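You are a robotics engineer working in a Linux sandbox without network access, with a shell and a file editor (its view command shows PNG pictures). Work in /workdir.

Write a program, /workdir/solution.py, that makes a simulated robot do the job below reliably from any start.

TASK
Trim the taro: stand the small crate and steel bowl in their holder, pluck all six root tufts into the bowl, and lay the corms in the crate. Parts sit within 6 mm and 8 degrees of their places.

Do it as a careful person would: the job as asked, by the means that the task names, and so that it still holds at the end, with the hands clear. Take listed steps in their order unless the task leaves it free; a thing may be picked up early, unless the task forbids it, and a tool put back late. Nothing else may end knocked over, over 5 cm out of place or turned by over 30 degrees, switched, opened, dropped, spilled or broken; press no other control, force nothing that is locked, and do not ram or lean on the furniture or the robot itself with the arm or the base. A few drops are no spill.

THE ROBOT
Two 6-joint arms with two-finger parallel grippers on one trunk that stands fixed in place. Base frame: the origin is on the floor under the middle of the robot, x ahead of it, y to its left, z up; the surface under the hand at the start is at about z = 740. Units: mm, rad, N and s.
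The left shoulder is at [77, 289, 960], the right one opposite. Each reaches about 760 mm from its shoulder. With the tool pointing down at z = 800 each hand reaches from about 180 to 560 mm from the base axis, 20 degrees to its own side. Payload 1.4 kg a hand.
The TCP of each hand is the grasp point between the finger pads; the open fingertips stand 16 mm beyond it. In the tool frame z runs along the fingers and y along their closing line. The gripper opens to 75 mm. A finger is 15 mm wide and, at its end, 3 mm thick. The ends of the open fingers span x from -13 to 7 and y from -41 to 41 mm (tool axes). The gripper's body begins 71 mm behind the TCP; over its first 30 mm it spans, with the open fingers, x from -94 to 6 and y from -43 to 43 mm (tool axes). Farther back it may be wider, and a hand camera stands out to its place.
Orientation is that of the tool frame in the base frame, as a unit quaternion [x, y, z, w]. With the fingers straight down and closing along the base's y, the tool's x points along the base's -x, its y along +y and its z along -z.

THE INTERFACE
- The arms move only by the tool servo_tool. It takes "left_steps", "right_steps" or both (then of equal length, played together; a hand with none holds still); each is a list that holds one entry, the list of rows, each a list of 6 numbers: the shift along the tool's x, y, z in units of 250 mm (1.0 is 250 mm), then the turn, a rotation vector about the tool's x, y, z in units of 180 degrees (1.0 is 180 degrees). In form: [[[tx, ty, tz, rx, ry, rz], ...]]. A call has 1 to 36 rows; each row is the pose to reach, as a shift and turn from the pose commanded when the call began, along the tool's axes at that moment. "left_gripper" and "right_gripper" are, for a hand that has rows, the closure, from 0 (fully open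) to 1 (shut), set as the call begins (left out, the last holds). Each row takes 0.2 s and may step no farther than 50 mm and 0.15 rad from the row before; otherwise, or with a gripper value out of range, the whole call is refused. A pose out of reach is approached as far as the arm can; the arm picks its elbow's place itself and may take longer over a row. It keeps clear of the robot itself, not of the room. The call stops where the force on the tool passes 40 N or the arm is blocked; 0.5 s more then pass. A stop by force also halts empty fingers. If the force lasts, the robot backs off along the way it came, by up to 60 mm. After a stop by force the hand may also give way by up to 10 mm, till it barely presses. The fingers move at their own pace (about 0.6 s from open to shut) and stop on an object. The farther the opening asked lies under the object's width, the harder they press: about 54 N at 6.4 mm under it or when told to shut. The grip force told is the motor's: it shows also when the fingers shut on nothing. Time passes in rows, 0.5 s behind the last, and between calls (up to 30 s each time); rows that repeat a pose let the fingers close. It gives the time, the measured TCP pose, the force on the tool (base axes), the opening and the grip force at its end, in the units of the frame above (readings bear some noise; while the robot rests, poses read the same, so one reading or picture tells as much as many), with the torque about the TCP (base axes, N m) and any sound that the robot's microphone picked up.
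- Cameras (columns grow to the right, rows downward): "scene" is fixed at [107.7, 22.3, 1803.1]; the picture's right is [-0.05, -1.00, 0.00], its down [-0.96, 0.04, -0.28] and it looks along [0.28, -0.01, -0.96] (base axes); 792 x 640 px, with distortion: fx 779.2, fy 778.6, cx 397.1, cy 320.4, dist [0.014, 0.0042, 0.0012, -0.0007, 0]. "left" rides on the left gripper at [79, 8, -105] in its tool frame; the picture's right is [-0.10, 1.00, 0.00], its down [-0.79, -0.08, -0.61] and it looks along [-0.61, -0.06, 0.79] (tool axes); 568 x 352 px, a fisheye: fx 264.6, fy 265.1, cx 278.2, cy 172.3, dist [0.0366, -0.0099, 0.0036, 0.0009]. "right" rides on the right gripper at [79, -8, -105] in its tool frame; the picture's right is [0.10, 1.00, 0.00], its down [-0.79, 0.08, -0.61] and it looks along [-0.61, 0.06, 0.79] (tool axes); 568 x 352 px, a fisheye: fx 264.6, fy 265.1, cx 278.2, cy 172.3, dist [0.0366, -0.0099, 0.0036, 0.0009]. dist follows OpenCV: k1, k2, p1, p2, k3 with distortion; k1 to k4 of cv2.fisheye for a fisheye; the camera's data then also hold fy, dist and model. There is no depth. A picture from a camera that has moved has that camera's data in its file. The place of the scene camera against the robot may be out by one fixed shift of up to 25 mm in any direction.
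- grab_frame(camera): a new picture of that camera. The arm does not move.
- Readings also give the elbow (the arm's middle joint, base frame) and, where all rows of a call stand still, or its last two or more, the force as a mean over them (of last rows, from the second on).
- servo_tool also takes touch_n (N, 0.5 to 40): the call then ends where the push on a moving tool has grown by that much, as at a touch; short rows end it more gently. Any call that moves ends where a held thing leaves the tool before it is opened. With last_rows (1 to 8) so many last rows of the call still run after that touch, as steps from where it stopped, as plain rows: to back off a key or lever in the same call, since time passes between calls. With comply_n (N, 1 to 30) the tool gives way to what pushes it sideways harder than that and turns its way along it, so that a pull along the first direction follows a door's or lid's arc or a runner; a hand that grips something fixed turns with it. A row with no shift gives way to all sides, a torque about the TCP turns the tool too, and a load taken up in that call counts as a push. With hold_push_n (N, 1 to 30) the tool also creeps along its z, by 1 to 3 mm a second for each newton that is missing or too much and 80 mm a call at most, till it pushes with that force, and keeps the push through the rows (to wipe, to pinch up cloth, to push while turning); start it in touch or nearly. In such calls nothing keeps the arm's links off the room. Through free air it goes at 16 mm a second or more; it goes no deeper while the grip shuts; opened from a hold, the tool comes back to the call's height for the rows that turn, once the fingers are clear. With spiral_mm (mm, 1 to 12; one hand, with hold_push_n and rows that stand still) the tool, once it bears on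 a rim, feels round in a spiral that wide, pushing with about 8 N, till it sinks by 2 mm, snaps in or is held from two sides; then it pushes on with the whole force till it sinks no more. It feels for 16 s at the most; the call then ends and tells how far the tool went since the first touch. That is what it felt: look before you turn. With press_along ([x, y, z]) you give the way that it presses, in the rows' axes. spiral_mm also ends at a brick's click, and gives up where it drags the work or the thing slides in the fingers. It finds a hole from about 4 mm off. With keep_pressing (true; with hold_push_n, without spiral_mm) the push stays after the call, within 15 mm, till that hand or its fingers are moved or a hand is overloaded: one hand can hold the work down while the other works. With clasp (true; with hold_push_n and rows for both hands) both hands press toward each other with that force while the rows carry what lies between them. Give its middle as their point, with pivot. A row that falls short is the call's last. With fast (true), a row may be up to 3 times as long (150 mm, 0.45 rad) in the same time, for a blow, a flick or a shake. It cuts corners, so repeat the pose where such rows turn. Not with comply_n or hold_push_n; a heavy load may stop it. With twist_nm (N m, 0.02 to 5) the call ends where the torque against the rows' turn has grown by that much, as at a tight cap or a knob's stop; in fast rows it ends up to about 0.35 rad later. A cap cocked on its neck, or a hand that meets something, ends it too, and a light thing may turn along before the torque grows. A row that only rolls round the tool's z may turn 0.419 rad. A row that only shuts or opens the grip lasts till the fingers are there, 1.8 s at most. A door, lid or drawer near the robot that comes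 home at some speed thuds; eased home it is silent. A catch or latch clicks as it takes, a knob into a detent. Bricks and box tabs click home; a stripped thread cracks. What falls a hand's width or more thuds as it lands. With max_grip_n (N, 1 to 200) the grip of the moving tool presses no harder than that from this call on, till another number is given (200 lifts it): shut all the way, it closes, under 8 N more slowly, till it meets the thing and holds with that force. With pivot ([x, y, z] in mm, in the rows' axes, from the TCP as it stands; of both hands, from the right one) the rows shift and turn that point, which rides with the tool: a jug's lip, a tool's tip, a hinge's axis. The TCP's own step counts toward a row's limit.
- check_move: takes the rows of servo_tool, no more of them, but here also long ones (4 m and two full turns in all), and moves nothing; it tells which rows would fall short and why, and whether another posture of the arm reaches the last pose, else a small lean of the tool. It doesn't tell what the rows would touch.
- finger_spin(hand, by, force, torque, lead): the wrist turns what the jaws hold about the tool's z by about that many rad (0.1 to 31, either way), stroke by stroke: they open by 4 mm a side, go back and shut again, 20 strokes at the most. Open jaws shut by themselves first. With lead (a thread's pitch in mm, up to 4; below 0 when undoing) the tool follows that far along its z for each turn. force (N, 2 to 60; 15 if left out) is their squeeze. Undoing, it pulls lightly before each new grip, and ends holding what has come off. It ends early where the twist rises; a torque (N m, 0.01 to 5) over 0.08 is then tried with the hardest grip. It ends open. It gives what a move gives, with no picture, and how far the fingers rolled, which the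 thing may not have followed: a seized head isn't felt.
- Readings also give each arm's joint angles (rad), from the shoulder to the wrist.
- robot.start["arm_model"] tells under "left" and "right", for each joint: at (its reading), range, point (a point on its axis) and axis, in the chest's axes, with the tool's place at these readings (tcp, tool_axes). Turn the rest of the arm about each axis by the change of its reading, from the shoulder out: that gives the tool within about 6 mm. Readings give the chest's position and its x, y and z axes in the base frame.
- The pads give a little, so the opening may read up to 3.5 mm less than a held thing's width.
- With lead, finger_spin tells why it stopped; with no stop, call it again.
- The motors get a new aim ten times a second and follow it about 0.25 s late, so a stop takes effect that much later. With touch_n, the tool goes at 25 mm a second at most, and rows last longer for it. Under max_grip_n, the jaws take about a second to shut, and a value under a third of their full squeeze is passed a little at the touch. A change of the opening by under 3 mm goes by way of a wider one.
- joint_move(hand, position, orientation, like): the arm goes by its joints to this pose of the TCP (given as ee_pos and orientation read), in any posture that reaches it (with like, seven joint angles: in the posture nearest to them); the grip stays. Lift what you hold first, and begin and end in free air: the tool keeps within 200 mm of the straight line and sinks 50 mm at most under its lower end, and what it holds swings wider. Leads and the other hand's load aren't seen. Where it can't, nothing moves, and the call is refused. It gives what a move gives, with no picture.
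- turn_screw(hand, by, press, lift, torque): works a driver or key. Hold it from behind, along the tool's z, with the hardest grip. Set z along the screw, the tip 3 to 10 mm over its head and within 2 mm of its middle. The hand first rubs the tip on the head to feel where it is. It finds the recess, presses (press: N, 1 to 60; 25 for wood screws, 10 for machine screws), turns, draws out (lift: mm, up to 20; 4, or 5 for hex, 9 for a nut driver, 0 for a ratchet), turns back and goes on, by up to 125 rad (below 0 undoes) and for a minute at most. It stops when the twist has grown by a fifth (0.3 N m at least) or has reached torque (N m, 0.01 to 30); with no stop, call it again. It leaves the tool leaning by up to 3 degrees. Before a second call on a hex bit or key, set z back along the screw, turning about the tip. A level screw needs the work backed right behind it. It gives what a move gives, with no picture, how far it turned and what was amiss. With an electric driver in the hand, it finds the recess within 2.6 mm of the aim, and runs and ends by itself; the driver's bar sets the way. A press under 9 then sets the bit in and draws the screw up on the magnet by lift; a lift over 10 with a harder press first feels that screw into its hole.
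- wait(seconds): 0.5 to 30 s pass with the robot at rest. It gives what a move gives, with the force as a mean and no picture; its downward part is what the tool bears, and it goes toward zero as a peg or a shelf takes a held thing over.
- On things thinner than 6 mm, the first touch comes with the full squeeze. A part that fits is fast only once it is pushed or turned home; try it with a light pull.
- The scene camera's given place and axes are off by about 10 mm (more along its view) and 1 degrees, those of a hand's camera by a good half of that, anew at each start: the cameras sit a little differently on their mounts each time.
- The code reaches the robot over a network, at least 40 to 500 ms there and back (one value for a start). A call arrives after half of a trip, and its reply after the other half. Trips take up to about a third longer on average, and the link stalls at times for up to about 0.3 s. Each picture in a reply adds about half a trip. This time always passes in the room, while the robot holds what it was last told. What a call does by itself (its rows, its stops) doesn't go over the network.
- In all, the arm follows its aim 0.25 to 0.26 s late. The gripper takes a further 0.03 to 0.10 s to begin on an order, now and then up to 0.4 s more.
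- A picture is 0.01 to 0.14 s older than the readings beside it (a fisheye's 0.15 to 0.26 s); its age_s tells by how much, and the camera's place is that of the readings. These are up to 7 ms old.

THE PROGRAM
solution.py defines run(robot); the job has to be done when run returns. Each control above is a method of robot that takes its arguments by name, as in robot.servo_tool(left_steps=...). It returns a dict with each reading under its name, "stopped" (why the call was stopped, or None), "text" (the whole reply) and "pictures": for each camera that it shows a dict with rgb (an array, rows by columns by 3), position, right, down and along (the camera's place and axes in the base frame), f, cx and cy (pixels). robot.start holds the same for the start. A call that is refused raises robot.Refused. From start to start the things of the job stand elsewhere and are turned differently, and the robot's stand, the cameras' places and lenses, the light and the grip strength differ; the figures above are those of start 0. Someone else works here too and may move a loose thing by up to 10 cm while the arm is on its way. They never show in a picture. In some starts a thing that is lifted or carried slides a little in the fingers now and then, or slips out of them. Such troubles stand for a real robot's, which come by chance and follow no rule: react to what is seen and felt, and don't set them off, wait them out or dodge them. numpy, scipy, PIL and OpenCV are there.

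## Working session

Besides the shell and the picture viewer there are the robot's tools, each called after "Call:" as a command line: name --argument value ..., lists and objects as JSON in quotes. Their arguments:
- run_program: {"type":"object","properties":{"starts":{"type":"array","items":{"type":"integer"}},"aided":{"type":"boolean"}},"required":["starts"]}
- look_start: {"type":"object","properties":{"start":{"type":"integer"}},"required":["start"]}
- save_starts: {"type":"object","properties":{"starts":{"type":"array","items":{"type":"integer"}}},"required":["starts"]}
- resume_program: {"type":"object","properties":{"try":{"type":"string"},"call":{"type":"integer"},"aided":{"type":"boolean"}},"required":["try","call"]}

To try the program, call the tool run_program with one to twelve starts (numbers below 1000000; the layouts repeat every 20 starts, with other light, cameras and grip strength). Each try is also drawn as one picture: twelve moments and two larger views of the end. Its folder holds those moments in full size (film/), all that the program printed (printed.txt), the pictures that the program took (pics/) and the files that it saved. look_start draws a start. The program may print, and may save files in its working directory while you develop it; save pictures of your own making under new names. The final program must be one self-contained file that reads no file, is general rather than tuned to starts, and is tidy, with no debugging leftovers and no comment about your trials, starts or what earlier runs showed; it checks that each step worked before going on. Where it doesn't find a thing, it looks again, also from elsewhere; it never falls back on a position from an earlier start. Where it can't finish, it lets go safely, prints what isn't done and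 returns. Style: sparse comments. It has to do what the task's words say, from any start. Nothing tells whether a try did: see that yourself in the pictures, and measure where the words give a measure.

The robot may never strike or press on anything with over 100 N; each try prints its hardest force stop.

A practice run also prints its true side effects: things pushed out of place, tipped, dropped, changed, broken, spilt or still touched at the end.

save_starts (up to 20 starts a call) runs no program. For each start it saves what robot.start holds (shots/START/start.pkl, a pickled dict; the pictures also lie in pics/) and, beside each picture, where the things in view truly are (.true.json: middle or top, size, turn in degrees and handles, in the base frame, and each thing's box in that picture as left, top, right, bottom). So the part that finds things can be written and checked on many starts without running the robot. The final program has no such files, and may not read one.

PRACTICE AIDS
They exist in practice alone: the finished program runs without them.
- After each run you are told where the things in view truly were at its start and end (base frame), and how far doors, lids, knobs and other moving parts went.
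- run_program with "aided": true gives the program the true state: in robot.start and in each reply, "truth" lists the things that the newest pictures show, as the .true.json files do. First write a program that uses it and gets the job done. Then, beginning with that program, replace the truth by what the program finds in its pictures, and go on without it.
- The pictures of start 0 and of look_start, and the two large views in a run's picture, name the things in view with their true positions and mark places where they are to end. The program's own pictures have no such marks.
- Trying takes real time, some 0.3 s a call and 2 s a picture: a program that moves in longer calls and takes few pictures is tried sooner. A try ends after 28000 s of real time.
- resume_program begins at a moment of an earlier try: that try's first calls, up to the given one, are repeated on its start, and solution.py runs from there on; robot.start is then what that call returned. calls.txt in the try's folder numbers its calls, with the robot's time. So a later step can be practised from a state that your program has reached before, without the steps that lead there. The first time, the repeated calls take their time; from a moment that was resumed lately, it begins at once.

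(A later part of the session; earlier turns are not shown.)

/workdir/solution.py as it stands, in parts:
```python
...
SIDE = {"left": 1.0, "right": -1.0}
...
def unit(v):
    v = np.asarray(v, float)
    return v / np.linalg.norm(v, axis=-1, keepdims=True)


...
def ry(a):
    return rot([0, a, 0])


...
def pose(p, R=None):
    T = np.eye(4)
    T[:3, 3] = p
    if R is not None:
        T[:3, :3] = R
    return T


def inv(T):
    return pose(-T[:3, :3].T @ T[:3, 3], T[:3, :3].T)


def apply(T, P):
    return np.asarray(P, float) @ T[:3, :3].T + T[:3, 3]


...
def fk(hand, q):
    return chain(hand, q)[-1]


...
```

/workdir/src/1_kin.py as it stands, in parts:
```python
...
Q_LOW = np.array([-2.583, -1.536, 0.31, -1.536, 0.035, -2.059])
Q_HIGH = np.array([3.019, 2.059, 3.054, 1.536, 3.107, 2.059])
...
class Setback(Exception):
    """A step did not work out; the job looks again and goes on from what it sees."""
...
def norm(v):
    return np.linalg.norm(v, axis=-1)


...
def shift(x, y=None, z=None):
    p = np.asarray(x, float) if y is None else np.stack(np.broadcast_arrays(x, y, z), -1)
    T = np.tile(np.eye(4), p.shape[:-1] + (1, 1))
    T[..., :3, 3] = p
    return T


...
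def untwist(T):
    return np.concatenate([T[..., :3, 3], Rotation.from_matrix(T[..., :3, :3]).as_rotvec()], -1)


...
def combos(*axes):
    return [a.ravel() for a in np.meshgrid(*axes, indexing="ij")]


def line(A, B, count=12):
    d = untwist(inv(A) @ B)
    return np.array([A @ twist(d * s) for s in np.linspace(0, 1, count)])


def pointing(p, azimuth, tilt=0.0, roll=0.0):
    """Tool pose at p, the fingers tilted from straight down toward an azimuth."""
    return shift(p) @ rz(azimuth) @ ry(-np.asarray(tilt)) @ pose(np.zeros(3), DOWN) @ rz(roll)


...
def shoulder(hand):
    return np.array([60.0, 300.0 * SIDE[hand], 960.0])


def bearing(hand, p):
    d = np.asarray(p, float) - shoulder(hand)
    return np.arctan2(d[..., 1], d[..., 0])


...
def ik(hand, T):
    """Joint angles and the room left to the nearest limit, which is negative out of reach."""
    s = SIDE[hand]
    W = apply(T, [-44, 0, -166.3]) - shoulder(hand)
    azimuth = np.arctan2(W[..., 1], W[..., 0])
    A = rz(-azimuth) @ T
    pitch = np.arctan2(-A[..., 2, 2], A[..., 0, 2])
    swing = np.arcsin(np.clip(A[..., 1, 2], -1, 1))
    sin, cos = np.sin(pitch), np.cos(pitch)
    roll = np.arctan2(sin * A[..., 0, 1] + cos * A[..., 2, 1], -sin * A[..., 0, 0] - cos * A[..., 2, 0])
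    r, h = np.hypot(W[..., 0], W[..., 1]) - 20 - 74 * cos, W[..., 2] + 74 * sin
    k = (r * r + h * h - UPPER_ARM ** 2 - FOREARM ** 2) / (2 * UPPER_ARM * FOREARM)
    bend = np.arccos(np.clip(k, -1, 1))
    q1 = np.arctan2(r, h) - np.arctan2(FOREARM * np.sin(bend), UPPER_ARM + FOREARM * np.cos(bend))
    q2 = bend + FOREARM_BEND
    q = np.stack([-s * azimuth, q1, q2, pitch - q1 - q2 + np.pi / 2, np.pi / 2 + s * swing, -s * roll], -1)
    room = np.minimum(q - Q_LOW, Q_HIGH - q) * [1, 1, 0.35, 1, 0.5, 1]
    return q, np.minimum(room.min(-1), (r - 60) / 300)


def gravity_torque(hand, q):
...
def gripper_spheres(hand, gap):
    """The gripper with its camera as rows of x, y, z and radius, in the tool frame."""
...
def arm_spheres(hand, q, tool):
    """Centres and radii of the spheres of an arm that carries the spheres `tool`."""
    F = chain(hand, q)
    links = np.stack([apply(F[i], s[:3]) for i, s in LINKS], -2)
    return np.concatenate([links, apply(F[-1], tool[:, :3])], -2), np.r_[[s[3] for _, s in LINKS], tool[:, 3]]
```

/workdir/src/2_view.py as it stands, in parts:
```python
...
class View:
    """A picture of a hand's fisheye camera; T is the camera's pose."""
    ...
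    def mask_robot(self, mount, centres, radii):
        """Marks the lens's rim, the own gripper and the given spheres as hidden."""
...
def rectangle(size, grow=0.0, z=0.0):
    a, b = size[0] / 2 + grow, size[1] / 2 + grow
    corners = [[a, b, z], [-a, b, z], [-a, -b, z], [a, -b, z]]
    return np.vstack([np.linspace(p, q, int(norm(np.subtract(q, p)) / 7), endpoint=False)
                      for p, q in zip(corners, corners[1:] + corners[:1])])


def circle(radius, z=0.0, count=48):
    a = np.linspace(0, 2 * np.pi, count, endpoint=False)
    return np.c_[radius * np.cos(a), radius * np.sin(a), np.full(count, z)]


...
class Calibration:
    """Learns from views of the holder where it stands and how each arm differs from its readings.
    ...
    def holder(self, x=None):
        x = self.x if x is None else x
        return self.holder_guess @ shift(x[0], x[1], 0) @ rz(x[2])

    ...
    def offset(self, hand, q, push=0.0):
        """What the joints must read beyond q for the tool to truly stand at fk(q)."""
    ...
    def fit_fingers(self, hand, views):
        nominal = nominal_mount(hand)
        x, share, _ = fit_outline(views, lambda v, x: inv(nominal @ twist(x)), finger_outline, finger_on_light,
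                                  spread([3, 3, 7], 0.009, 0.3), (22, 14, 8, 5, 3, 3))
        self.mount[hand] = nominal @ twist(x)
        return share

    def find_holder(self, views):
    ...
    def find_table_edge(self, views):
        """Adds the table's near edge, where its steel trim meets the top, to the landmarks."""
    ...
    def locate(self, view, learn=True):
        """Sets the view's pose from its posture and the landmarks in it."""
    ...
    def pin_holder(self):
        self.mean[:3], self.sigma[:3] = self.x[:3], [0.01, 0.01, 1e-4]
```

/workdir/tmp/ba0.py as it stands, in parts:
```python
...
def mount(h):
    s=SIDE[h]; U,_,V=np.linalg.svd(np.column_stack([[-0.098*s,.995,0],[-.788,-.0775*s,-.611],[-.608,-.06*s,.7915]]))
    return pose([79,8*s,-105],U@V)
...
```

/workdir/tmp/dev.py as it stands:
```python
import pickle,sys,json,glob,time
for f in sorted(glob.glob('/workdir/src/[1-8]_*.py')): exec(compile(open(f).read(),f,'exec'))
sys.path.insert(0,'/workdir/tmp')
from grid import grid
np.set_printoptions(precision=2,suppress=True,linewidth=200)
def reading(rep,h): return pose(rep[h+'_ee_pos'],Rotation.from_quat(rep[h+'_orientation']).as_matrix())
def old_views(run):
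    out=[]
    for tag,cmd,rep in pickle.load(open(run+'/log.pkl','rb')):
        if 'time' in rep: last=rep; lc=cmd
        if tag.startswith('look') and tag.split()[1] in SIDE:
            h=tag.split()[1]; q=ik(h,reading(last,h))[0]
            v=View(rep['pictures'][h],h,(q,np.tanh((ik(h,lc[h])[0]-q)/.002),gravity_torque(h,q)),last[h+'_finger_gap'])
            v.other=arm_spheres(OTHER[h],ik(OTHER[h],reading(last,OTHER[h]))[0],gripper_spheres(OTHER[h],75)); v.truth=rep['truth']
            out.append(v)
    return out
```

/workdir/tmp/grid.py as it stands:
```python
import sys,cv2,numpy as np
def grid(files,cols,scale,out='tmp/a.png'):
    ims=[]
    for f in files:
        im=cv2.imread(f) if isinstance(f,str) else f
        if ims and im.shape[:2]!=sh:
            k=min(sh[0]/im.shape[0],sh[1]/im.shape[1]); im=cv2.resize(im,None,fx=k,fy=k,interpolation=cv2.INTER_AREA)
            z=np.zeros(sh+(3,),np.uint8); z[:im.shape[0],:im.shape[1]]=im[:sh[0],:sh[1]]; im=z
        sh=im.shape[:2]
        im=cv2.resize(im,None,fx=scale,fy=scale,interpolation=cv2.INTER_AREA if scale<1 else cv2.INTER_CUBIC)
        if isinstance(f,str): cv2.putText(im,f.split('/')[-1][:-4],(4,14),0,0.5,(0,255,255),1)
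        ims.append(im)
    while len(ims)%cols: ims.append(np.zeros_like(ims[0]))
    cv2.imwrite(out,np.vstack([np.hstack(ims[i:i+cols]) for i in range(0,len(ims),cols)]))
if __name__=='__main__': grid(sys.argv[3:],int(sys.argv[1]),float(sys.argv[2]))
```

```bash
cd /workdir; cat solution.py; cat tmp/t.py; ls runs/004_start4 runs/004_start4/pics | head -80; cat shots/0/pics/*scene*.true.json | head -c 3000
```

```text
import numpy as np
import cv2
from scipy.spatial.transform import Rotation as Ro

SIDE = {"left": 1.0, "right": -1.0}
Q_LO = np.array([-2.583, -1.536, 0.035, -1.536, 0.035, -2.059])
Q_HI = np.array([3.019, 2.059, 3.054, 1.536, 3.107, 2.059])
UPPER, FORE, FORE_BEND = 264.0, np.hypot(245.0, 60.0), np.arctan2(60.0, 245.0)
CHEST_Z = 960.0
DOWN = np.diag([-1.0, 1.0, -1.0])


def unit(v):
    v = np.asarray(v, float)
    return v / np.linalg.norm(v, axis=-1, keepdims=True)


def rot(v):
    return cv2.Rodrigues(np.asarray(v, float))[0]


def rotvec(R):
    return Ro.from_matrix(R).as_rotvec()


def rx(a):
    return rot([a, 0, 0])


def ry(a):
    return rot([0, a, 0])


def rz(a):
    return rot([0, 0, a])


def pose(p, R=None):
    T = np.eye(4)
    T[:3, 3] = p
    if R is not None:
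        T[:3, :3] = R
    return T


def inv(T):
    return pose(-T[:3, :3].T @ T[:3, 3], T[:3, :3].T)


def apply(T, P):
    return np.asarray(P, float) @ T[:3, :3].T + T[:3, 3]


def chain(hand, q):
    """Frames of the six links and of the tool."""
    s = SIDE[hand]
    A = pose([60, 300 * s, CHEST_Z], rz(-s * q[0]))
    B = A @ pose([20, 0, 0], ry(q[1]))
    C = B @ pose([0, 0, UPPER], ry(q[2] - np.pi / 2))
    D = C @ pose([245, 0, 60], ry(q[3]))
    E = D @ pose([74, 0, 0], rz(s * (q[4] - np.pi / 2)))
    F = E @ pose([0, 0, 0], rx(-s * q[5]))
    return A, B, C, D, E, F, F @ pose([166.3, 0, -44], ry(np.pi / 2))


def fk(hand, q):
    return chain(hand, q)[-1]


def ik(hand, T):
    """Joint angles and the margin (rad) to the nearest limit; below zero when out of reach."""
    s = SIDE[hand]
    R = T[:3, :3]
    W = T[:3, 3] + R @ [-44, 0, -166.3] - [60, 300 * s, CHEST_Z]
    az = np.arctan2(W[1], W[0])
    c, n = np.cos(az), np.sin(az)
    A = np.array([[c, n, 0], [-n, c, 0], [0, 0, 1]]) @ R
    z = A[:, 2]
    yaw = np.arcsin(np.clip(z[1], -1, 1))
    pitch = np.arctan2(-z[2], z[0])
    up = np.array([np.sin(pitch), 0, np.cos(pitch)])
    roll = np.arctan2(up @ A[:, 1], -up @ A[:, 0])
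    r = np.hypot(W[0], W[1]) - 20 - 74 * np.cos(pitch)
    h = W[2] + 74 * np.sin(pitch)
    d = np.hypot(r, h)
    k = (d * d - UPPER ** 2 - FORE ** 2) / (2 * UPPER * FORE)
    bend = np.arccos(np.clip(k, -1, 1))
    q1 = np.arctan2(r, h) - np.arctan2(FORE * np.sin(bend), UPPER + FORE * np.cos(bend))
    q2 = bend + FORE_BEND
    q = np.array([-s * az, q1, q2, pitch - q1 - q2 + np.pi / 2, np.pi / 2 + s * yaw, -s * roll])
    stretch = (UPPER + FORE - d) / 100
    return q, min((q - Q_LO).min(), (Q_HI - q).min(), stretch)
import pickle, time
np.set_printoptions(precision=2,suppress=True,linewidth=200)
class Rig:
    def __init__(s,robot):
        s.r=robot; s.last=robot.start; s.log=[]
        s.cmd={h:s.meas(h) for h in SIDE}
    def meas(s,h):
        return pose(s.last[h+'_ee_pos'],Ro.from_quat(s.last[h+'_orientation']).as_matrix())
    def rec(s,tag,rep):
        s.log.append((tag,{h:s.cmd[h].copy() for h in SIDE},dict(rep)))
    def move(s,goals,grip=None,step=30,turn=0.12,hold=1,tag='',**kw):
        n=1
        for h,G in goals.items():
            D=inv(s.cmd[h])@G
            n=max(n,int(np.ceil(np.linalg.norm(D[:3,3])/step)),int(np.ceil(np.linalg.norm(rotvec(D[:3,:3]))/turn)))
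        a={}
        for h,G in goals.items():
            D=inv(s.cmd[h])@G
            v=np.r_[D[:3,3]/250,rotvec(D[:3,:3])/np.pi]
            a[h+'_steps']=[[(v*min(1,(i+1)/n)).tolist() for i in range(n+hold)]]
            if grip and h in grip: a[h+'_gripper']=grip[h]
        t=time.time()
        rep=s.r.servo_tool(**a,**kw); s.last=rep
        for h,G in goals.items():
            s.cmd[h]=G.copy()
            M=s.meas(h)
            print(tag,h,'t',rep['time'],'err',M[:3,3]-G[:3,3],np.degrees(rotvec(M[:3,:3]@G[:3,:3].T)),'F',rep[h+'_ft_force'],'gap',rep[h+'_finger_gap'],rep[h+'_finger_force'],rep['stopped'],list(rep['pictures']),round(time.time()-t,1))
            if rep['stopped']: s.cmd[h]=M
        s.rec('move '+tag,rep)
        return rep
    def look(s,c,tag=''):
        t=time.time()
        rep=s.r.grab_frame(camera=c)
        s.rec('look '+c+' '+tag,rep)
        return rep
    def save(s):
        pickle.dump(s.log,open('log.pkl','wb'))
def aim(h,p,tilt=0,yaw=None,roll=0,side=0):
    az=np.arctan2(p[1]-300*SIDE[h],p[0]-60) if yaw is None else np.radians(yaw)
    return pose(p,rz(az)@ry(-np.radians(tilt))@DOWN@rx(np.radians(side))@rz(np.radians(roll)))
def run(robot):
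    g=Rig(robot); g.rec('start',robot.start)
    c=[t['centre'] for t in robot.start['truth'] if t['name']=='taro corm' and t['size'][0]==65][0]
    H=np.array([c[0]+170,c[1]-42,740.]); print('H',H)
    rng=np.random.default_rng(int(H[0]))
    try:
        park={h:aim(h,[250,480*SIDE[h],980]) for h in SIDE}
        g.move(park)
        for h in SIDE:
            k=0
            while k<16:
                p=[H[0]-rng.uniform(60,300),H[1]+rng.uniform(-100,250)*SIDE[h],rng.uniform(880,1000)]
                G=aim(h,p,rng.uniform(-20,25),None,rng.uniform(-100,100),rng.uniform(-30,30))
                if ik(h,G)[1]<0.12 or p[0]<200: continue
                cam=G@pose([79,0,-105]); al=G[:3,:3]@unit([-.35,0,.93])
                if unit(H-cam[:3,3])@al<0.88 or apply(G,[-94,0,-60])[2]<880 or apply(G,[100,0,-120])[2]<880: continue
                if max(apply(G,[x,y,-70])[0] for x in(-94,100) for y in (-60,60))>H[0]+40: continue
                k+=1
                g.move({h:G},hold=3,step=45,turn=.145,grip={h:[0,1,.33,.66][k%4]}); g.look(h)
            G=aim(h,[H[0]-150,H[1]+80*SIDE[h],880],10)
            g.move({h:G},grip={h:0})
            d=np.array([.005,.013,.017,.009,.003,.005])
            for trial in range(4):
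                G=pose(rng.normal(0,8,3))@G; qd=ik(h,G)[0]
                g.move({h:G},hold=0,tag='first')
                for it in range(3):
                    qm=ik(h,g.meas(h))[0]; qc=ik(h,g.cmd[h])[0]; e=qd-qm
                    if trial%2==0: qn=qc+e
                    else:
                        o=qc-qm; sg=np.sign(e)
                        qn=np.where(np.abs(e)>0.0015,qd+sg*np.maximum(sg*o,0.7*d),qc)
                    g.move({h:fk(h,qn)},hold=0,tag='corr')
                    print('   trial',trial,'it',it,'left',g.meas(h)[:3,3]-G[:3,3],np.round(1000*(ik(h,g.meas(h))[0]-qd)),np.round(1000*(qn-ik(h,g.meas(h))[0])))
            g.move({h:park[h]})
    finally:
        g.save()
exec(open('tmp/dev.py').read())
ims=[]; allv={}
for run,Ht in [('runs/003_start1',[570,-70]),('runs/004_start4',[620,-120]),('runs/004_start13',[520,-70]),('runs/004_start16',[570,30])]:
    V=old_views(run); cal=Calibration(); t=time.time()
    V=[v for p in zip([v for v in V if v.hand=='left'],[v for v in V if v.hand=='right']) for v in p]
    for h in SIDE: print(cal.fit_fingers(h,[v for v in V if v.hand==h][:6]).round(2),untwist(inv(nominal_mount(h))@cal.mount[h]),end=' ')
    for v in V: v.T=cal.camera(v.hand,v.posture); v.mask_robot(cal.mount[v.hand],*v.other)
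    print(cal.find_holder(V[:4]),cal.holder_guess[:2,3],np.degrees(heading(cal.holder_guess)),time.time()-t)
    for i,v in enumerate(V):
        T0=cal.camera(v.hand,v.posture); sh=cal.locate(v); d=untwist(inv(T0)@v.T)
        if i>=12: print('(%.2f %.1f %.2f %.1f)'%(sh,norm(d[:3]),np.degrees(norm(d[3:])),norm(apply(v.T,[0,0,140])-apply(T0,[0,0,140]))),end=' ')
        if i==11:
            for w in V[:12]: cal.locate(w,False)
            cal.find_table_edge(V[:12]); cal.pin_holder(); print(cal.table_edge,cal.holder()[:2,3]-Ht,np.degrees(heading(cal.holder())),time.time()-t)
    print(); print([round(((s['J']@cal.x+s['r'])**2).sum()) for s in cal.sightings])
    for v in V: cal.locate(v,False); v.T=shift(*Ht,740)@inv(cal.holder())@v.T
    allv[run]=V
    for v in V[4:7]: ims.append((v.rgb[:,:,::-1]*(0.5+.5*v.clear[...,None])+(1-v.clear[...,None])*[0,0,60]).astype(np.uint8))
grid(ims[:6],3,.8)
pickle.dump({r:[{k:getattr(v,k) for k in('rgb','f','c','k','T','clear','hand','gap','truth')} for v in V] for r,V in allv.items()},open('tmp/views.pkl','wb'))
runs/004_start4:
calls.txt
film
film.png
log.pkl
pics
printed.txt
solution.py

runs/004_start4/pics:
000_left.json
000_left.png
000_right.json
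000_right.png
000_scene.json
000_scene.png
004_left.json
004_left.png
006_left.json
006_left.png
008_left.json
008_left.png
011_left.json
011_left.png
013_left.json
013_left.png
016_left.json
016_left.png
018_left.json
018_left.png
021_left.json
021_left.png
023_left.json
023_left.png
026_left.json
026_left.png
028_left.json
028_left.png
030_left.json
030_left.png
033_left.json
033_left.png
035_left.json
035_left.png
037_left.json
037_left.png
040_left.json
040_left.png
064_right.json
064_right.png
067_right.json
067_right.png
070_right.json
070_right.png
072_right.json
072_right.png
075_right.json
075_right.png
077_right.json
077_right.png
080_right.json
080_right.png
082_right.json
082_right.png
084_right.json
084_right.png
087_right.json
087_right.png
089_right.json
089_right.png
092_right.json
092_right.png
094_right.json
094_right.png
096_right.json
096_right.png
099_right.json
099_right.png
101_right.json
101_right.png
{"time_s": 0.0, "things": [{"name": "small crate", "centre": [506.0, 299.0, 777.0], "size": [220.0, 160.0, 75.0], "yaw": -102.0, "tilt": 0, "foot_top_z": [740.0, 815.0], "box": [79, 189, 238, 321]}, {"name": "steel bowl", "centre": [521.0, -358.0, 771.0], "size": [144.0, 140.0, 63.0], "yaw": 123.0, "tilt": 0, "foot_top_z": [740.0, 803.0], "box": [629, 182, 706, 268]}, {"name": "taro corm", "centre": [332.0, 169.0, 761.0], "size": [61.0, 49.0, 46.0], "yaw": -31.0, "tilt": 22, "foot_top_z": [728.0, 795.0], "box": [259, 360, 299, 406]}, {"name": "root tuft", "centre": [337.0, 179.0, 796.0], "size": [26.0, 26.0, 27.0], "yaw": -31.0, "tilt": 22, "foot_top_z": [778.0, 815.0], "box": [254, 366, 277, 386]}, {"name": "taro corm", "centre": [327.0, 54.0, 760.0], "size": [55.0, 46.0, 42.0], "yaw": 15.0, "tilt": 21, "foot_top_z": [731.0, 788.0], "box": [345, 364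, 379, 404]}, {"name": "root tuft", "centre": [329.0, 43.0, 791.0], "size": [27.0, 26.0, 24.0], "yaw": 15.0, "tilt": 21, "foot_top_z": [775.0, 807.0], "box": [358, 366, 379, 388]}, {"name": "taro corm", "centre": [350.0, -28.0, 759.0], "size": [65.0, 47.0, 42.0], "yaw": 2.0, "tilt": 7, "foot_top_z": [734.0, 784.0], "box": [404, 342, 438, 389]}, {"name": "root tuft", "centre": [349.0, -27.0, 793.0], "size": [26.0, 25.0, 26.0], "yaw": 2.0, "tilt": 7, "foot_top_z": [779.0, 808.0], "box": [411, 349, 431, 371]}, {"name": "taro corm", "centre": [349.0, -110.0, 758.0], "size": [52.0, 42.0, 38.0], "yaw": 5.0, "tilt": 22, "foot_top_z": [727.0, 788.0], "box": [464, 345, 496, 383]}, {"name": "root tuft", "centre": [343.0, -122.0, 786.0], "size": [26.0, 24.0, 24.0], "yaw": 5.0, "tilt": 22, "foot_top_z": [768.0, 804.0], "box": [482, 354, 501, 374]}, {"name": "taro corm", "centre": [305.0, -191.0, 760.0], "size": [58.0, 46.0, 42.0], "yaw": -175.0, "tilt": 5, "foot_top_z": [737.0, 783.0], "box": [525, 371, 561, 414]}, {"name": "root tuft", "centre": [308.0, -187.0, 794.0], "size": [24.0, 25.0, 25.0], "yaw": -175.0, "tilt": 5, "foot_top_z": [780.0, 807.0], "box": [534, 375, 554, 396]}, {"name": "taro corm", "centre": [340.0, -282.0, 759.0], "size": [63.0, 45.0, 41.0], "yaw": 47.0, "tilt": 28, "foot_top_z": [729.0, 789.0], "box": [585, 347, 627, 384]}, {"name": "root tuft", "centre": [329.0, -273.0, 789.0], "size": [26.0, 26.0, 26.0], "yaw": 47.0, "tilt": 28, "foot_top_z": [771.0, 807.0], "box": [595, 358, 618, 379]}]}
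```

View /workdir/start0/pics/000_scene.png

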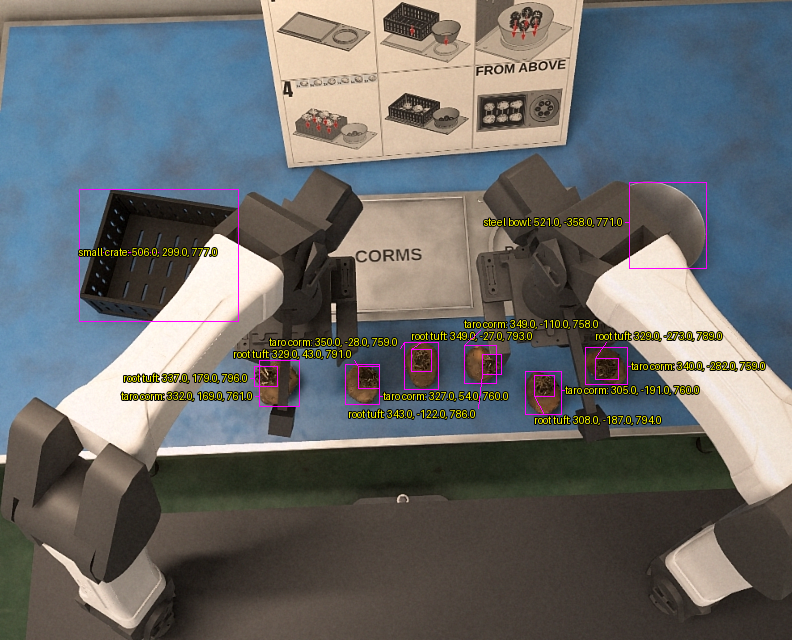

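```bash
cd /workdir; python - <<'EOF'
import pickle
L=pickle.load(open('runs/004_start4/log.pkl','rb'))
for tag,cmd,rep in L[2:4]:
    print(tag,{k:(v if k not in('pictures','truth','text') else '...') for k,v in rep.items()})
print({k:v for k,v in L[3][2]['pictures']['left'].items() if k!='rgb'})
print(L[3][2]['truth'][:3])
EOF
python - <<'EOF'
import re
s=open('/workdir/src/1_kin.py').read()
s=s.replace('''def ik(hand, T):
    """Joint angles and the room left to the nearest limit, which is negative out of reach."""''','''def ik(hand, T, offset=0.0):
    """Joint angles and the room left to the nearest limit, which is negative out of reach."""''')
s=s.replace("room = np.minimum(q - Q_LOW, Q_HIGH - q) * [1, 1, 0.35, 1, 0.5, 1]\n    return q, np.minimum(room.min(-1), (r - 60) / 300)",
"room = np.minimum(q + offset - Q_LOW, Q_HIGH - q - offset) * [1, 1, 0.35, 1, 0.5, 1]\n    return q, np.minimum(room.min(-1), np.minimum((r - 60) / 300, bend - 0.1))")
open('/workdir/src/1_kin.py','w').write(s)
EOF
```

```text
move  {'stopped': None, 'text': '...', 'time': 7.2, 'left_ee_pos': [509.5, 4.0, 889.7], 'left_orientation': [0.799, 0.557, -0.083, 0.211], 'left_ft_force': [-5.7, 3.3, -1.1], 'left_mean force': [-5.42, 3.14, -1.23], 'left_torque': [-0.07, -0.05, 0.04], 'left_finger_gap': 0.0, 'left_finger_force': 42.0, 'left_joint angles': [0.562, 0.834, 0.0, 1.025, 0.944, 1.255, -1.309], 'left_elbow': [242.9, 185.2, 1136.9], 'right_ee_pos': [250.1, -480.2, 984.1], 'right_orientation': [0.363, 0.932, -0.005, 0.005], 'right_ft_force': [1.5, 0.3, 0.8], 'right_mean force': [0.49, -0.17, 0.96], 'right_torque': [0.02, 0.01, 0.04], 'right_finger_gap': 75.0, 'right_finger_force': 0.1, 'right_joint angles': [-0.754, 0.115, 0.0, 1.684, 1.33, 1.574, -0.012], 'right_elbow': [97.0, -335.2, 1222.1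], "left joints allow a turn about the tool's z of": [0.698, -3.491], 'chest position': [0.0, -0.0, 960.0], 'chest axes': [[1.0, 0.0, 0.0], [0.0, 1.0, 0.0], [0.0, 0.0, 1.0]], 'truth': '...', 'pictures': '...'}
look left  {'stopped': None, 'text': '...', 'taken': '', 'truth': '...', 'pictures': '...'}
{'position': array([536.3, 114.4, 957.1]), 'right': array([ 0.8844, -0.3745,  0.2787]), 'down': array([-0.422 , -0.3866,  0.82  ]), 'along': array([-0.1993, -0.8428, -0.4999]), 'f': 264.6, 'cx': 278.2, 'cy': 172.3, 'fy': 265.1, 'dist': array([ 0.0366, -0.0099,  0.0036,  0.0009]), 'model': 'fisheye', 'age_s': 0.23}
[{'name': 'small crate', 'centre': [657.0, 242.0, 777.0], 'size': [220.0, 160.0, 75.0], 'yaw': -16.0, 'tilt': 0, 'foot_top_z': [740.0, 815.0]}, {'name': 'steel bowl', 'centre': [570.0, -384.0, 771.0], 'size': [144.0, 140.0, 63.0], 'yaw': 79.0, 'tilt': 0, 'foot_top_z': [740.0, 803.0]}, {'name': 'taro corm', 'centre': [477.0, 135.0, 761.0], 'size': [61.0, 49.0, 46.0], 'yaw': -17.0, 'tilt': 22, 'foot_top_z': [728.0, 795.0]}]
```

```bash
cd /workdir; cat > src/3_world.py <<'EOF'


# ---------------------------------------------------------------- things

def box_distance(P, middle, half):
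    d = np.abs(P - middle) - half
    return norm(np.maximum(d, 0)) + np.minimum(d.max(-1), 0)


def balls(points, radius=0.0):
    points = np.atleast_2d(points)
    return np.c_[points, np.full(len(points), radius)]


def moved(T, spheres):
    return np.c_[apply(T, spheres[:, :3]), spheres[:, 3]]


class Thing:
    """Something with a pose T; `spheres` outline it in its own frame."""
    spheres = balls(np.zeros(3), TUFT_RADIUS)
    reach = 45.0

    def __init__(self, T):
        self.T = T

    @property
    def at(self):
        return self.T[:3, 3]

    def distance(self, P):
        return (cdist(P, self.spheres[:, :3]) - self.spheres[:, 3]).min(1)


class Tuft(Thing):
    pass


class Corm(Thing):
    """Its x axis is its long one; `tuft` is where its tuft sits in its own frame, if it has one."""

    def __init__(self, T, tuft=None):
        self.T, self.tuft = T, tuft

    @property
    def spheres(self):
        body = balls(np.outer([-1, 1], [CORM_LONG - CORM_SHORT + 1, 0, 0]), CORM_SHORT + 1)
        return body if self.tuft is None else np.vstack([body, balls(self.tuft, TUFT_RADIUS + 1)])


class Crate(Thing):
    reach = 160.0
    spheres = balls(np.vstack([rectangle(CRATE, z=z)[::3] for z in (0, CRATE[2])]
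                              + [np.c_[np.column_stack(combos([-50, 0, 50], [-75, -25, 25, 75])), np.zeros(12)]]))

    def distance(self, P):
        hollow = box_distance(P, UP * (CRATE_WALL + 200), np.r_[CRATE[:2] / 2 - CRATE_WALL, 200])
        return np.maximum(box_distance(P, UP * CRATE[2] / 2, CRATE / 2), -hollow)


class Bowl(Thing):
    reach = 100.0
    spheres = balls(np.vstack([circle(BOWL_FOOT, 0, 16), circle(BOWL_FOOT / 2, 0, 6), circle(BOWL_RIM, BOWL_HEIGHT, 20)]))

    def distance(self, P):
        p, wall = np.c_[norm(P[:, :2]) - BOWL_FOOT, P[:, 2]], np.array([BOWL_RIM - BOWL_FOOT, BOWL_HEIGHT])
        side = norm(p - np.outer(np.clip(p @ wall / (wall @ wall), 0, 1), wall))
        return np.minimum(side, np.hypot(np.maximum(p[:, 0], 0), p[:, 1])) - 2


class Holder(Thing):
    reach = 240.0

    def distance(self, P):
        return box_distance(P, 0.0, np.r_[PLATE[:2] / 2, RIM_HEIGHT])


class Card(Thing):
    """The instruction card, which leans back from its lower edge."""
    reach = 450.0

    def __init__(self, T, width=CARD_WIDTH):
        self.T, self.width = T, width

    def distance(self, P):
        return box_distance(apply(ry(-CARD_LEAN), P), [60, 0, CARD_SLANT / 2], [60, self.width / 2, CARD_SLANT / 2])


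class Trunk(Thing):
    reach = 2000.0

    def distance(self, P):
        return box_distance(P, [0, 0, 500], [165, 432, 353])


# ---------------------------------------------------------------- planning

class Planner:
    """Rates poses and finds ways among the things that are known."""

    def __init__(self):
        self.things = [Trunk(np.eye(4))]
        self.floor = TABLE_Z + 110
        self.offset = {hand: np.zeros(6) for hand in SIDE}

    def of_kind(self, kind):
        return [thing for thing in self.things if isinstance(thing, kind)]

    def distance(self, P, skip=()):
        """Distance of points to the nearest thing, as far as it is under 90 mm."""
        flat = P.reshape(-1, 3)
        d = np.full(len(flat), 90.0)
        for thing in self.things:
            near = np.flatnonzero(norm(flat - thing.at) < thing.reach + 90)
            if thing not in skip and len(near):
                d[near] = np.minimum(d[near], thing.distance(apply(inv(thing.T), flat[near])))
        return d.reshape(P.shape[:-1])

    def clearance(self, hand, q, tool, skip=(), other=None):
        """Free space around an arm in postures q; `other` holds the spheres of the other arm."""
        P, r = arm_spheres(hand, q, tool)
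        d = np.minimum(self.distance(P, skip), P[..., 2] - self.floor + 6)
        d[:, 0] = 200
        if other is not None:
            d = np.minimum(d, [(cdist(p, other[0]) - other[1]).min(1) for p in P])
        return (d - r).min(1)

    def rate(self, hand, T, tool, skip=(), cost=0.0, other=None):
        """Joint angles for poses T and their cost, added to `cost`; infinite where they won't do."""
        q, room = ik(hand, T, self.offset[hand])
        cost = np.where(room > 0.02, cost + 2 * np.exp(-np.abs(room) / 0.07), np.inf)
        open_ = np.flatnonzero(np.isfinite(cost))
        for part in np.array_split(open_, len(open_) // 200 + 1) if len(open_) else []:
            free = self.clearance(hand, q[part], tool, skip, other)
            cost[part] += np.where(free > 0, 6 * np.exp(-np.abs(free) / 6), np.inf)
        return q, cost

    def raised(self, hand, q, z, pull):
        T = fk(hand, q)
        inward = unit((shoulder(hand) - T[:3, 3]) * [1, 1, 0]) * pull
        q = ik(hand, shift(inward + UP * max(z - T[2, 3], 0)) @ T)[0]
        return np.clip(q, Q_LOW - self.offset[hand] + 0.03, Q_HIGH - self.offset[hand] - 0.03)

    def route(self, hand, start, goal, tool, skip=(), other=None, margin=20.0):
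        """Legs in joint space from start to goal, as low as will clear everything."""
        top = max(fk(hand, q)[2, 3] for q in (start, goal))
        ways = [[start, goal]]
        for lift, pull in itertools.product((0, 20, 45, 75, 120, 180), (0, 70)):
            a, b = (self.raised(hand, q, top + lift, pull) for q in (start, goal))
            ways += [[start, a, b, goal], [start, a, goal], [start, b, goal]]
        a, b = (self.raised(hand, q, top + 100, 40) for q in (start, goal))
        for r, z, tilt in itertools.product((230, 320), (900, 980), (0.2, 0.9)):
            via = ik(hand, pointing([shoulder(hand)[0] + r, shoulder(hand)[1], z], 0.0, tilt))[0]
            ways.append([start, a, np.r_[a[0], via[1:]], np.r_[b[0], via[1:]], b, goal])
        best = (-np.inf, None)
        for way in ways:
            legs = [np.linspace(a, b, int(np.abs(b - a).max() / 0.04) + 3)
                    for a, b in zip(way, way[1:]) if np.abs(b - a).max() > 1e-4] or [np.array([start, goal])]
            path = np.vstack(legs)
            free = self.clearance(hand, path, tool, skip, other)
            gone = np.r_[0, np.cumsum(norm(np.diff(fk(hand, path)[:, :3, 3], axis=0)))]
            wanted = np.minimum(margin, np.minimum(free[0] + 0.25 * gone, free[-1] + 0.25 * (gone[-1] - gone)) - 2)
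            spare = (free - wanted).min()
            if spare >= 0:
                return legs
            if spare > best[0] and free.min() > min(4, free[0] - 2, free[-1] - 2):
                best = (spare, legs)
        if best[1] is None:
            raise Setback(f"no free way for the {hand} arm")
        return best[1]


def cheapest(cost, what):
    if not np.isfinite(cost).any():
        raise Setback(f"no free pose to {what}")
    return int(np.argmin(cost))
EOF
cat > src/5_move.py <<'EOF'


# ---------------------------------------------------------------- moving

class Arm:
    """Joint readings q, the motors' aim, the part of the aim that overcomes friction, and the load."""

    def __init__(self, hand):
        self.hand, self.q, self.aim, self.lead, self.gap = hand, None, None, np.zeros(6), OPEN
        self.load = self.hold = None

    @property
    def posture(self):
        return self.q, np.tanh((self.aim - self.q) / 0.002), gravity_torque(self.hand, self.q)

    def spheres(self, gap=None):
        tool = gripper_spheres(self.hand, self.gap if gap is None else gap)
        return tool if self.load is None else np.vstack([tool, moved(self.hold, self.load.spheres)])


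class Motion:
    """Moves the arms to true poses, making up for their offsets and their friction."""
    FRICTION = np.array([3.5, 10.5, 9.5, 6.5, 5.0, 6.0]) / 1000
    SAG = np.array([0.0, 1.5, -3.5, 0.5, 0.0, 0.0]) / 1000

    def __init__(self, robot):
        self.robot, self.cal, self.plan = robot, Calibration(), Planner()
        self.arm = {hand: Arm(hand) for hand in SIDE}
        self.read(robot.start)
        for arm in self.arm.values():
            arm.aim = arm.q.copy()

    def read(self, reply):
        for hand, arm in self.arm.items():
            T = pose(reply[f"{hand}_ee_pos"], Rotation.from_quat(reply[f"{hand}_orientation"]).as_matrix())
            arm.q, arm.gap = ik(hand, T)[0], reply[f"{hand}_finger_gap"]

    def tool(self, hand):
        return self.cal.tool(hand, self.arm[hand].posture)

    def joints(self, hand):
        return ik(hand, self.tool(hand))[0]

    def beside(self, hand):
        """The spheres of the other arm."""
        other = OTHER[hand]
        return arm_spheres(other, self.joints(other), self.arm[other].spheres())

    def servo(self, aims, **options):
        """Plays rows of joint aims; raises a Setback where the arm is stopped."""
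        count = len(next(iter(aims.values())))
        for part in np.array_split(np.arange(count), (count + 35) // 36):
            steps = {}
            for hand, rows in aims.items():
                d = untwist(inv(fk(hand, self.arm[hand].aim)) @ fk(hand, rows[part]))
                steps[f"{hand}_steps"] = [(d / np.repeat([250, np.pi], 3)).tolist()]
            reply = self.robot.servo_tool(**steps, **options)
            self.read(reply)
            trouble = reply["stopped"] or next((key for key in reply if "out of reach" in key), None)
            for hand, rows in aims.items():
                arm = self.arm[hand]
                arm.aim, arm.lead = (arm.q.copy(), np.zeros(6)) if trouble else (rows[part[-1]], arm.lead)
            if trouble:
                raise Setback(f"the arm was stopped: {trouble}")

    def aims_along(self, hand, legs):
        """Aims for legs of true joint angles that begin where the arm stands."""
        arm = self.arm[hand]
        first = arm.aim - arm.lead - self.joints(hand)
        last = self.cal.offset(hand, legs[-1][-1]) + (self.SAG if arm.load is None else arm.aim - arm.lead - arm.q)
        path = np.vstack(legs)
        gone = np.r_[0, np.cumsum(norm(np.diff(path, axis=0)) + 1e-9)]
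        path = path + first + np.outer(gone / gone[-1], last - first)
        aims = [arm.aim]
        for step, q in zip(np.diff(path, axis=0), path[1:]):
            arm.lead = np.clip(arm.lead + 8 * step, -self.FRICTION, self.FRICTION)
            aims.append(q + arm.lead)
        aims = np.clip(aims, Q_LOW + 0.003, Q_HIGH - 0.003)
        ends = np.cumsum([len(leg) for leg in legs])
        return [aims[max(a - 1, 0):b] for a, b in zip(np.r_[0, ends], ends)]

    def follow(self, ways, step=45.0, rest=0, **options):
        """Moves each hand along its legs, `step` mm a row at most."""
        rows = {}
        for hand, legs in ways.items():
            rows[hand] = []
            for aims in self.aims_along(hand, legs):
                T = fk(hand, aims)
                d = untwist(inv(T[:-1]) @ T[1:])
                effort = np.r_[0, np.cumsum(np.maximum(norm(d[:, :3]) / step, norm(d[:, 3:]) / min(0.135, step / 200)) + 1e-9)]
                at = np.linspace(0, effort[-1], int(effort[-1]) + 2)[1:]
                rows[hand] += rows[hand][-1:] + list(np.column_stack([np.interp(at, effort, a) for a in aims.T]))
        count = max(len(r) for r in rows.values()) + rest
        self.servo({hand: np.array(r + r[-1:] * (count - len(r))) for hand, r in rows.items()}, **options)

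    def go(self, hand, q, gap=None, skip=(), margin=20.0, step=45.0, rest=0):
        """Takes a free way to the joint angles q, and sets the opening on the way."""
        arm = self.arm[hand]
        tool = arm.spheres(None if gap is None else max(gap, arm.gap))
        legs = self.plan.route(hand, self.joints(hand), q, tool, skip, self.beside(hand), margin)
        self.follow({hand: legs}, step, rest, **({} if gap is None else {f"{hand}_gripper": 1 - gap / OPEN}))

    def slide(self, goals, step=15.0, rest=0, **options):
        """Moves each hand straight to its pose."""
        self.follow({hand: [ik(hand, line(self.tool(hand), T))[0]] for hand, T in goals.items()}, step, rest, **options)

    def settle(self, hand, T, tolerance=1.2, tries=4):
        """Corrects the hand's pose till it is near T; gives what is left of the error."""
        arm, goal = self.arm[hand], ik(hand, T)[0]
        for attempt in range(tries + 1):
            d = untwist(inv(T) @ self.tool(hand))
            error = max(norm(d[:3]), 100 * norm(d[3:]))
            if error < tolerance or attempt == tries:
                return error
            e = goal - self.joints(hand)
            e[np.abs(e) < 0.001] = 0
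            lead = np.where(e == 0, arm.lead, np.sign(e) * self.FRICTION * 0.8)
            lead = np.where(lead * arm.lead > 0, np.sign(lead) * np.maximum(np.abs(lead), np.abs(arm.lead)), lead)
            aim = np.clip(arm.aim + np.clip(e, -0.025, 0.025) + lead - arm.lead, Q_LOW + 0.003, Q_HIGH - 0.003)
            arm.lead = lead
            self.servo({hand: np.linspace(arm.aim, aim, 3)[1:]})

    def grip(self, hand, gap, force=200, rows=1):
        """Sets the opening and gives the one that is reached."""
        self.servo({hand: np.tile(self.arm[hand].aim, (rows, 1))}, max_grip_n=force, **{f"{hand}_gripper": 1 - gap / OPEN})
        return self.arm[hand].gap

    def snap(self, hand):
        arm = self.arm[hand]
        view = View(self.robot.grab_frame(camera=hand)["pictures"][hand], hand, arm.posture, arm.gap)
        view.T, view.beside = self.cal.camera(hand, arm.posture), self.beside(hand)
        view.mask_robot(self.cal.mount[hand], *view.beside)
        return view

    def viewpoints(self, hand, target, distances, steepness=0.6, rolls=(-1.2, -0.6, 0, 0.6, 1.2)):
        """Postures from which the hand's camera looks down at a point, their costs and the camera's places."""
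        swing, tilt, roll, distance = combos(np.linspace(-0.8, 0.8, 5), np.linspace(-0.45, 0.9, 10), rolls, distances)
        T = pointing(np.zeros(3), bearing(hand, target) + swing, tilt, roll)
        camera = T @ self.cal.mount[hand]
        sight = camera[:, :3, :3] @ unit([0, -0.2, 1])
        eye = target - distance[:, None] * sight
        T[:, :3, 3] = eye - camera[:, :3, 3]
        steep = np.where(-sight[:, 2] > steepness, 0.0, np.inf)
        q, cost = self.plan.rate(hand, T, self.arm[hand].spheres() + [0, 0, 0, 15], cost=steep, other=self.beside(hand))
        return q, cost, eye

    @staticmethod
    def overhead(hand, azimuth):
        """A high posture near the shoulder; the azimuth counts outward."""
        azimuth = azimuth * SIDE[hand]
        return ik(hand, pointing(shoulder(hand) + [215 * np.cos(azimuth), 215 * np.sin(azimuth), 25], azimuth, -0.05))[0]

    def park(self, hand):
        q = self.overhead(hand, 0.7)
        if np.abs(q - self.joints(hand)).max() > 0.15:
            self.go(hand, q)

    def sweep(self):
        """Views of the whole table, from both hands."""
        views = []
        self.park("right")
        for hand in SIDE:
            for azimuth in (-0.9, -0.15, 0.6):
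                self.go(hand, self.overhead(hand, azimuth), OPEN, rest=2)
                views.append(self.snap(hand))
        return views

    def calibrate(self):
        """Finds the holder, learns the arms' errors from views of it, and gives these views."""
        cal = self.cal
        views = self.sweep()
        if not cal.find_holder(views):
            raise Setback("the holder is not in sight")
        self.plan.things += [Holder(cal.holder()), Card(cal.holder() @ shift(70, 0, 0), 750)]
        for hand in SIDE:
            q, cost, _ = self.viewpoints(hand, cal.holder()[:3, 3], (260, 330, 400), 0.55, np.linspace(-1.7, 1.7, 7))
            chosen = [v.posture[0] for v in views if v.hand == hand][:1]
            for _ in range(6):
                chosen.append(q[cheapest(0.15 * cost - cdist(q * [2, 2, 2, 1.5, 2, 1], np.array(chosen) * [2, 2, 2, 1.5, 2, 1]).min(1), "see the holder")])
            for posture in sorted(chosen[1:], key=lambda q: q[5]):
                self.go(hand, posture, rest=2)
                views.append(self.snap(hand))
            self.park(hand)
            cal.fit_fingers(hand, [v for v in views if v.hand == hand])
        for view in views:
            view.mask_robot(cal.mount[view.hand], *view.beside)
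        for view in views[6:] + views[:6]:
            cal.locate(view)
        for view in views:
            cal.locate(view, False)
        cal.find_table_edge(views)
        cal.pin_holder()
        self.plan.of_kind(Holder)[0].T, self.plan.floor = cal.holder(), TABLE_Z
        self.plan.offset = {hand: cal.offset(hand, self.overhead(hand, 0) + [0, 0.7, -0.4, -0.6, 0, 0]) for hand in SIDE}
        return views
EOF
cat > build.py <<'EOF'
"""python build.py [dev file ...]: joins src/*.py into solution.py; with dev files, appends them."""
import sys,glob
parts=[open(f).read() for f in sorted(glob.glob('/workdir/src/[1-9]_*.py'))]
text=''.join(parts)
if len(sys.argv)==1:
    text=''.join(l for l in text.splitlines(True) if not l.rstrip().endswith('#dev'))
else:
    text+=''.join('\n\n'+open(f).read() for f in sys.argv[1:])
compile(text,'solution.py','exec')
open('/workdir/solution.py','w').write(text)
print(len(text.splitlines()),'lines')
EOF
python - <<'EOF'
exec(open('/workdir/tmp/dev.py').read())
for z in (0,25,45):
  for r in (190,215,240):
    for t in (-0.15,-0.05,0.05): print(z,r,t,ik('left',pointing(shoulder('left')+[r,0,z],0,t)))
EOF
```

```text
0 190 -0.15 (array([-0.  , -0.  ,  1.94,  1.35,  1.57, -0.  ]), np.float64(0.18646967919801893))
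0 190 -0.05 (array([-0.  , -0.09,  2.01,  1.28,  1.57, -0.  ]), np.float64(0.2546855336264555))
0 190 0.05 (array([-0.  , -0.19,  2.07,  1.21,  1.57, -0.  ]), np.float64(0.32312308201645257))
0 215 -0.15 (array([-0.  ,  0.09,  1.85,  1.35,  1.57, -0.  ]), np.float64(0.18203088974119042))
0 215 -0.05 (array([-0.  ,  0.  ,  1.91,  1.28,  1.57, -0.  ]), np.float64(0.25942925490017754))
0 215 0.05 (array([-0.  , -0.09,  1.99,  1.2 ,  1.57, -0.  ]), np.float64(0.3373963104972795))
0 240 -0.15 (array([-0.  ,  0.19,  1.74,  1.37,  1.57, -0.  ]), np.float64(0.16831402646596016))
0 240 -0.05 (array([-0.  ,  0.09,  1.82,  1.28,  1.57, -0.  ]), np.float64(0.25471714861013983))
0 240 0.05 (array([-0.  ,  0.  ,  1.9 ,  1.19,  1.57, -0.  ]), np.float64(0.3419100879733994))
25 190 -0.15 (array([-0.  , -0.01,  1.85,  1.45,  1.57, -0.  ]), np.float64(0.08693636606192601))
25 190 -0.05 (array([-0.  , -0.1 ,  1.91,  1.38,  1.57, -0.  ]), np.float64(0.15492914641438382))
25 190 0.05 (array([-0.  , -0.19,  1.97,  1.31,  1.57, -0.  ]), np.float64(0.22360911961765817))
25 215 -0.15 (array([-0.  ,  0.08,  1.75,  1.45,  1.57, -0.  ]), np.float64(0.08325757187254257))
25 215 -0.05 (array([-0.  , -0.  ,  1.82,  1.38,  1.57, -0.  ]), np.float64(0.16011733558875463))
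25 215 0.05 (array([-0.  , -0.1 ,  1.89,  1.3 ,  1.57, -0.  ]), np.float64(0.23788796184828054))
25 240 -0.15 (array([-0.  ,  0.18,  1.65,  1.47,  1.57, -0.  ]), np.float64(0.07012035531261285))
25 240 -0.05 (array([-0.  ,  0.09,  1.72,  1.38,  1.57, -0.  ]), np.float64(0.15589830057387455))
25 240 0.05 (array([-0.  , -0.  ,  1.8 ,  1.29,  1.57, -0.  ]), np.float64(0.24269227268187454))
45 190 -0.15 (array([-0.  , -0.01,  1.77,  1.53,  1.57, -0.  ]), np.float64(0.007629773377120008))
45 190 -0.05 (array([-0.  , -0.1 ,  1.83,  1.46,  1.57, -0.  ]), np.float64(0.07586708180367308))
45 190 0.05 (array([-0.  , -0.19,  1.89,  1.39,  1.57, -0.  ]), np.float64(0.1451632088229362))
45 215 -0.15 (array([-0.  ,  0.09,  1.67,  1.53,  1.57, -0.  ]), np.float64(0.0038617727491121467))
45 215 -0.05 (array([-0.  , -0.  ,  1.74,  1.46,  1.57, -0.  ]), np.float64(0.08076833769769864))
45 215 0.05 (array([-0.  , -0.09,  1.81,  1.38,  1.57, -0.  ]), np.float64(0.15887240795689994))
45 240 -0.15 (array([-0.  ,  0.18,  1.56,  1.55,  1.57, -0.  ]), np.float64(-0.009580917304977454))
45 240 -0.05 (array([-0.  ,  0.09,  1.64,  1.46,  1.57, -0.  ]), np.float64(0.07623915744538601))
45 240 0.05 (array([-0.  ,  0.  ,  1.72,  1.37,  1.57, -0.  ]), np.float64(0.16326908584944366))
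```

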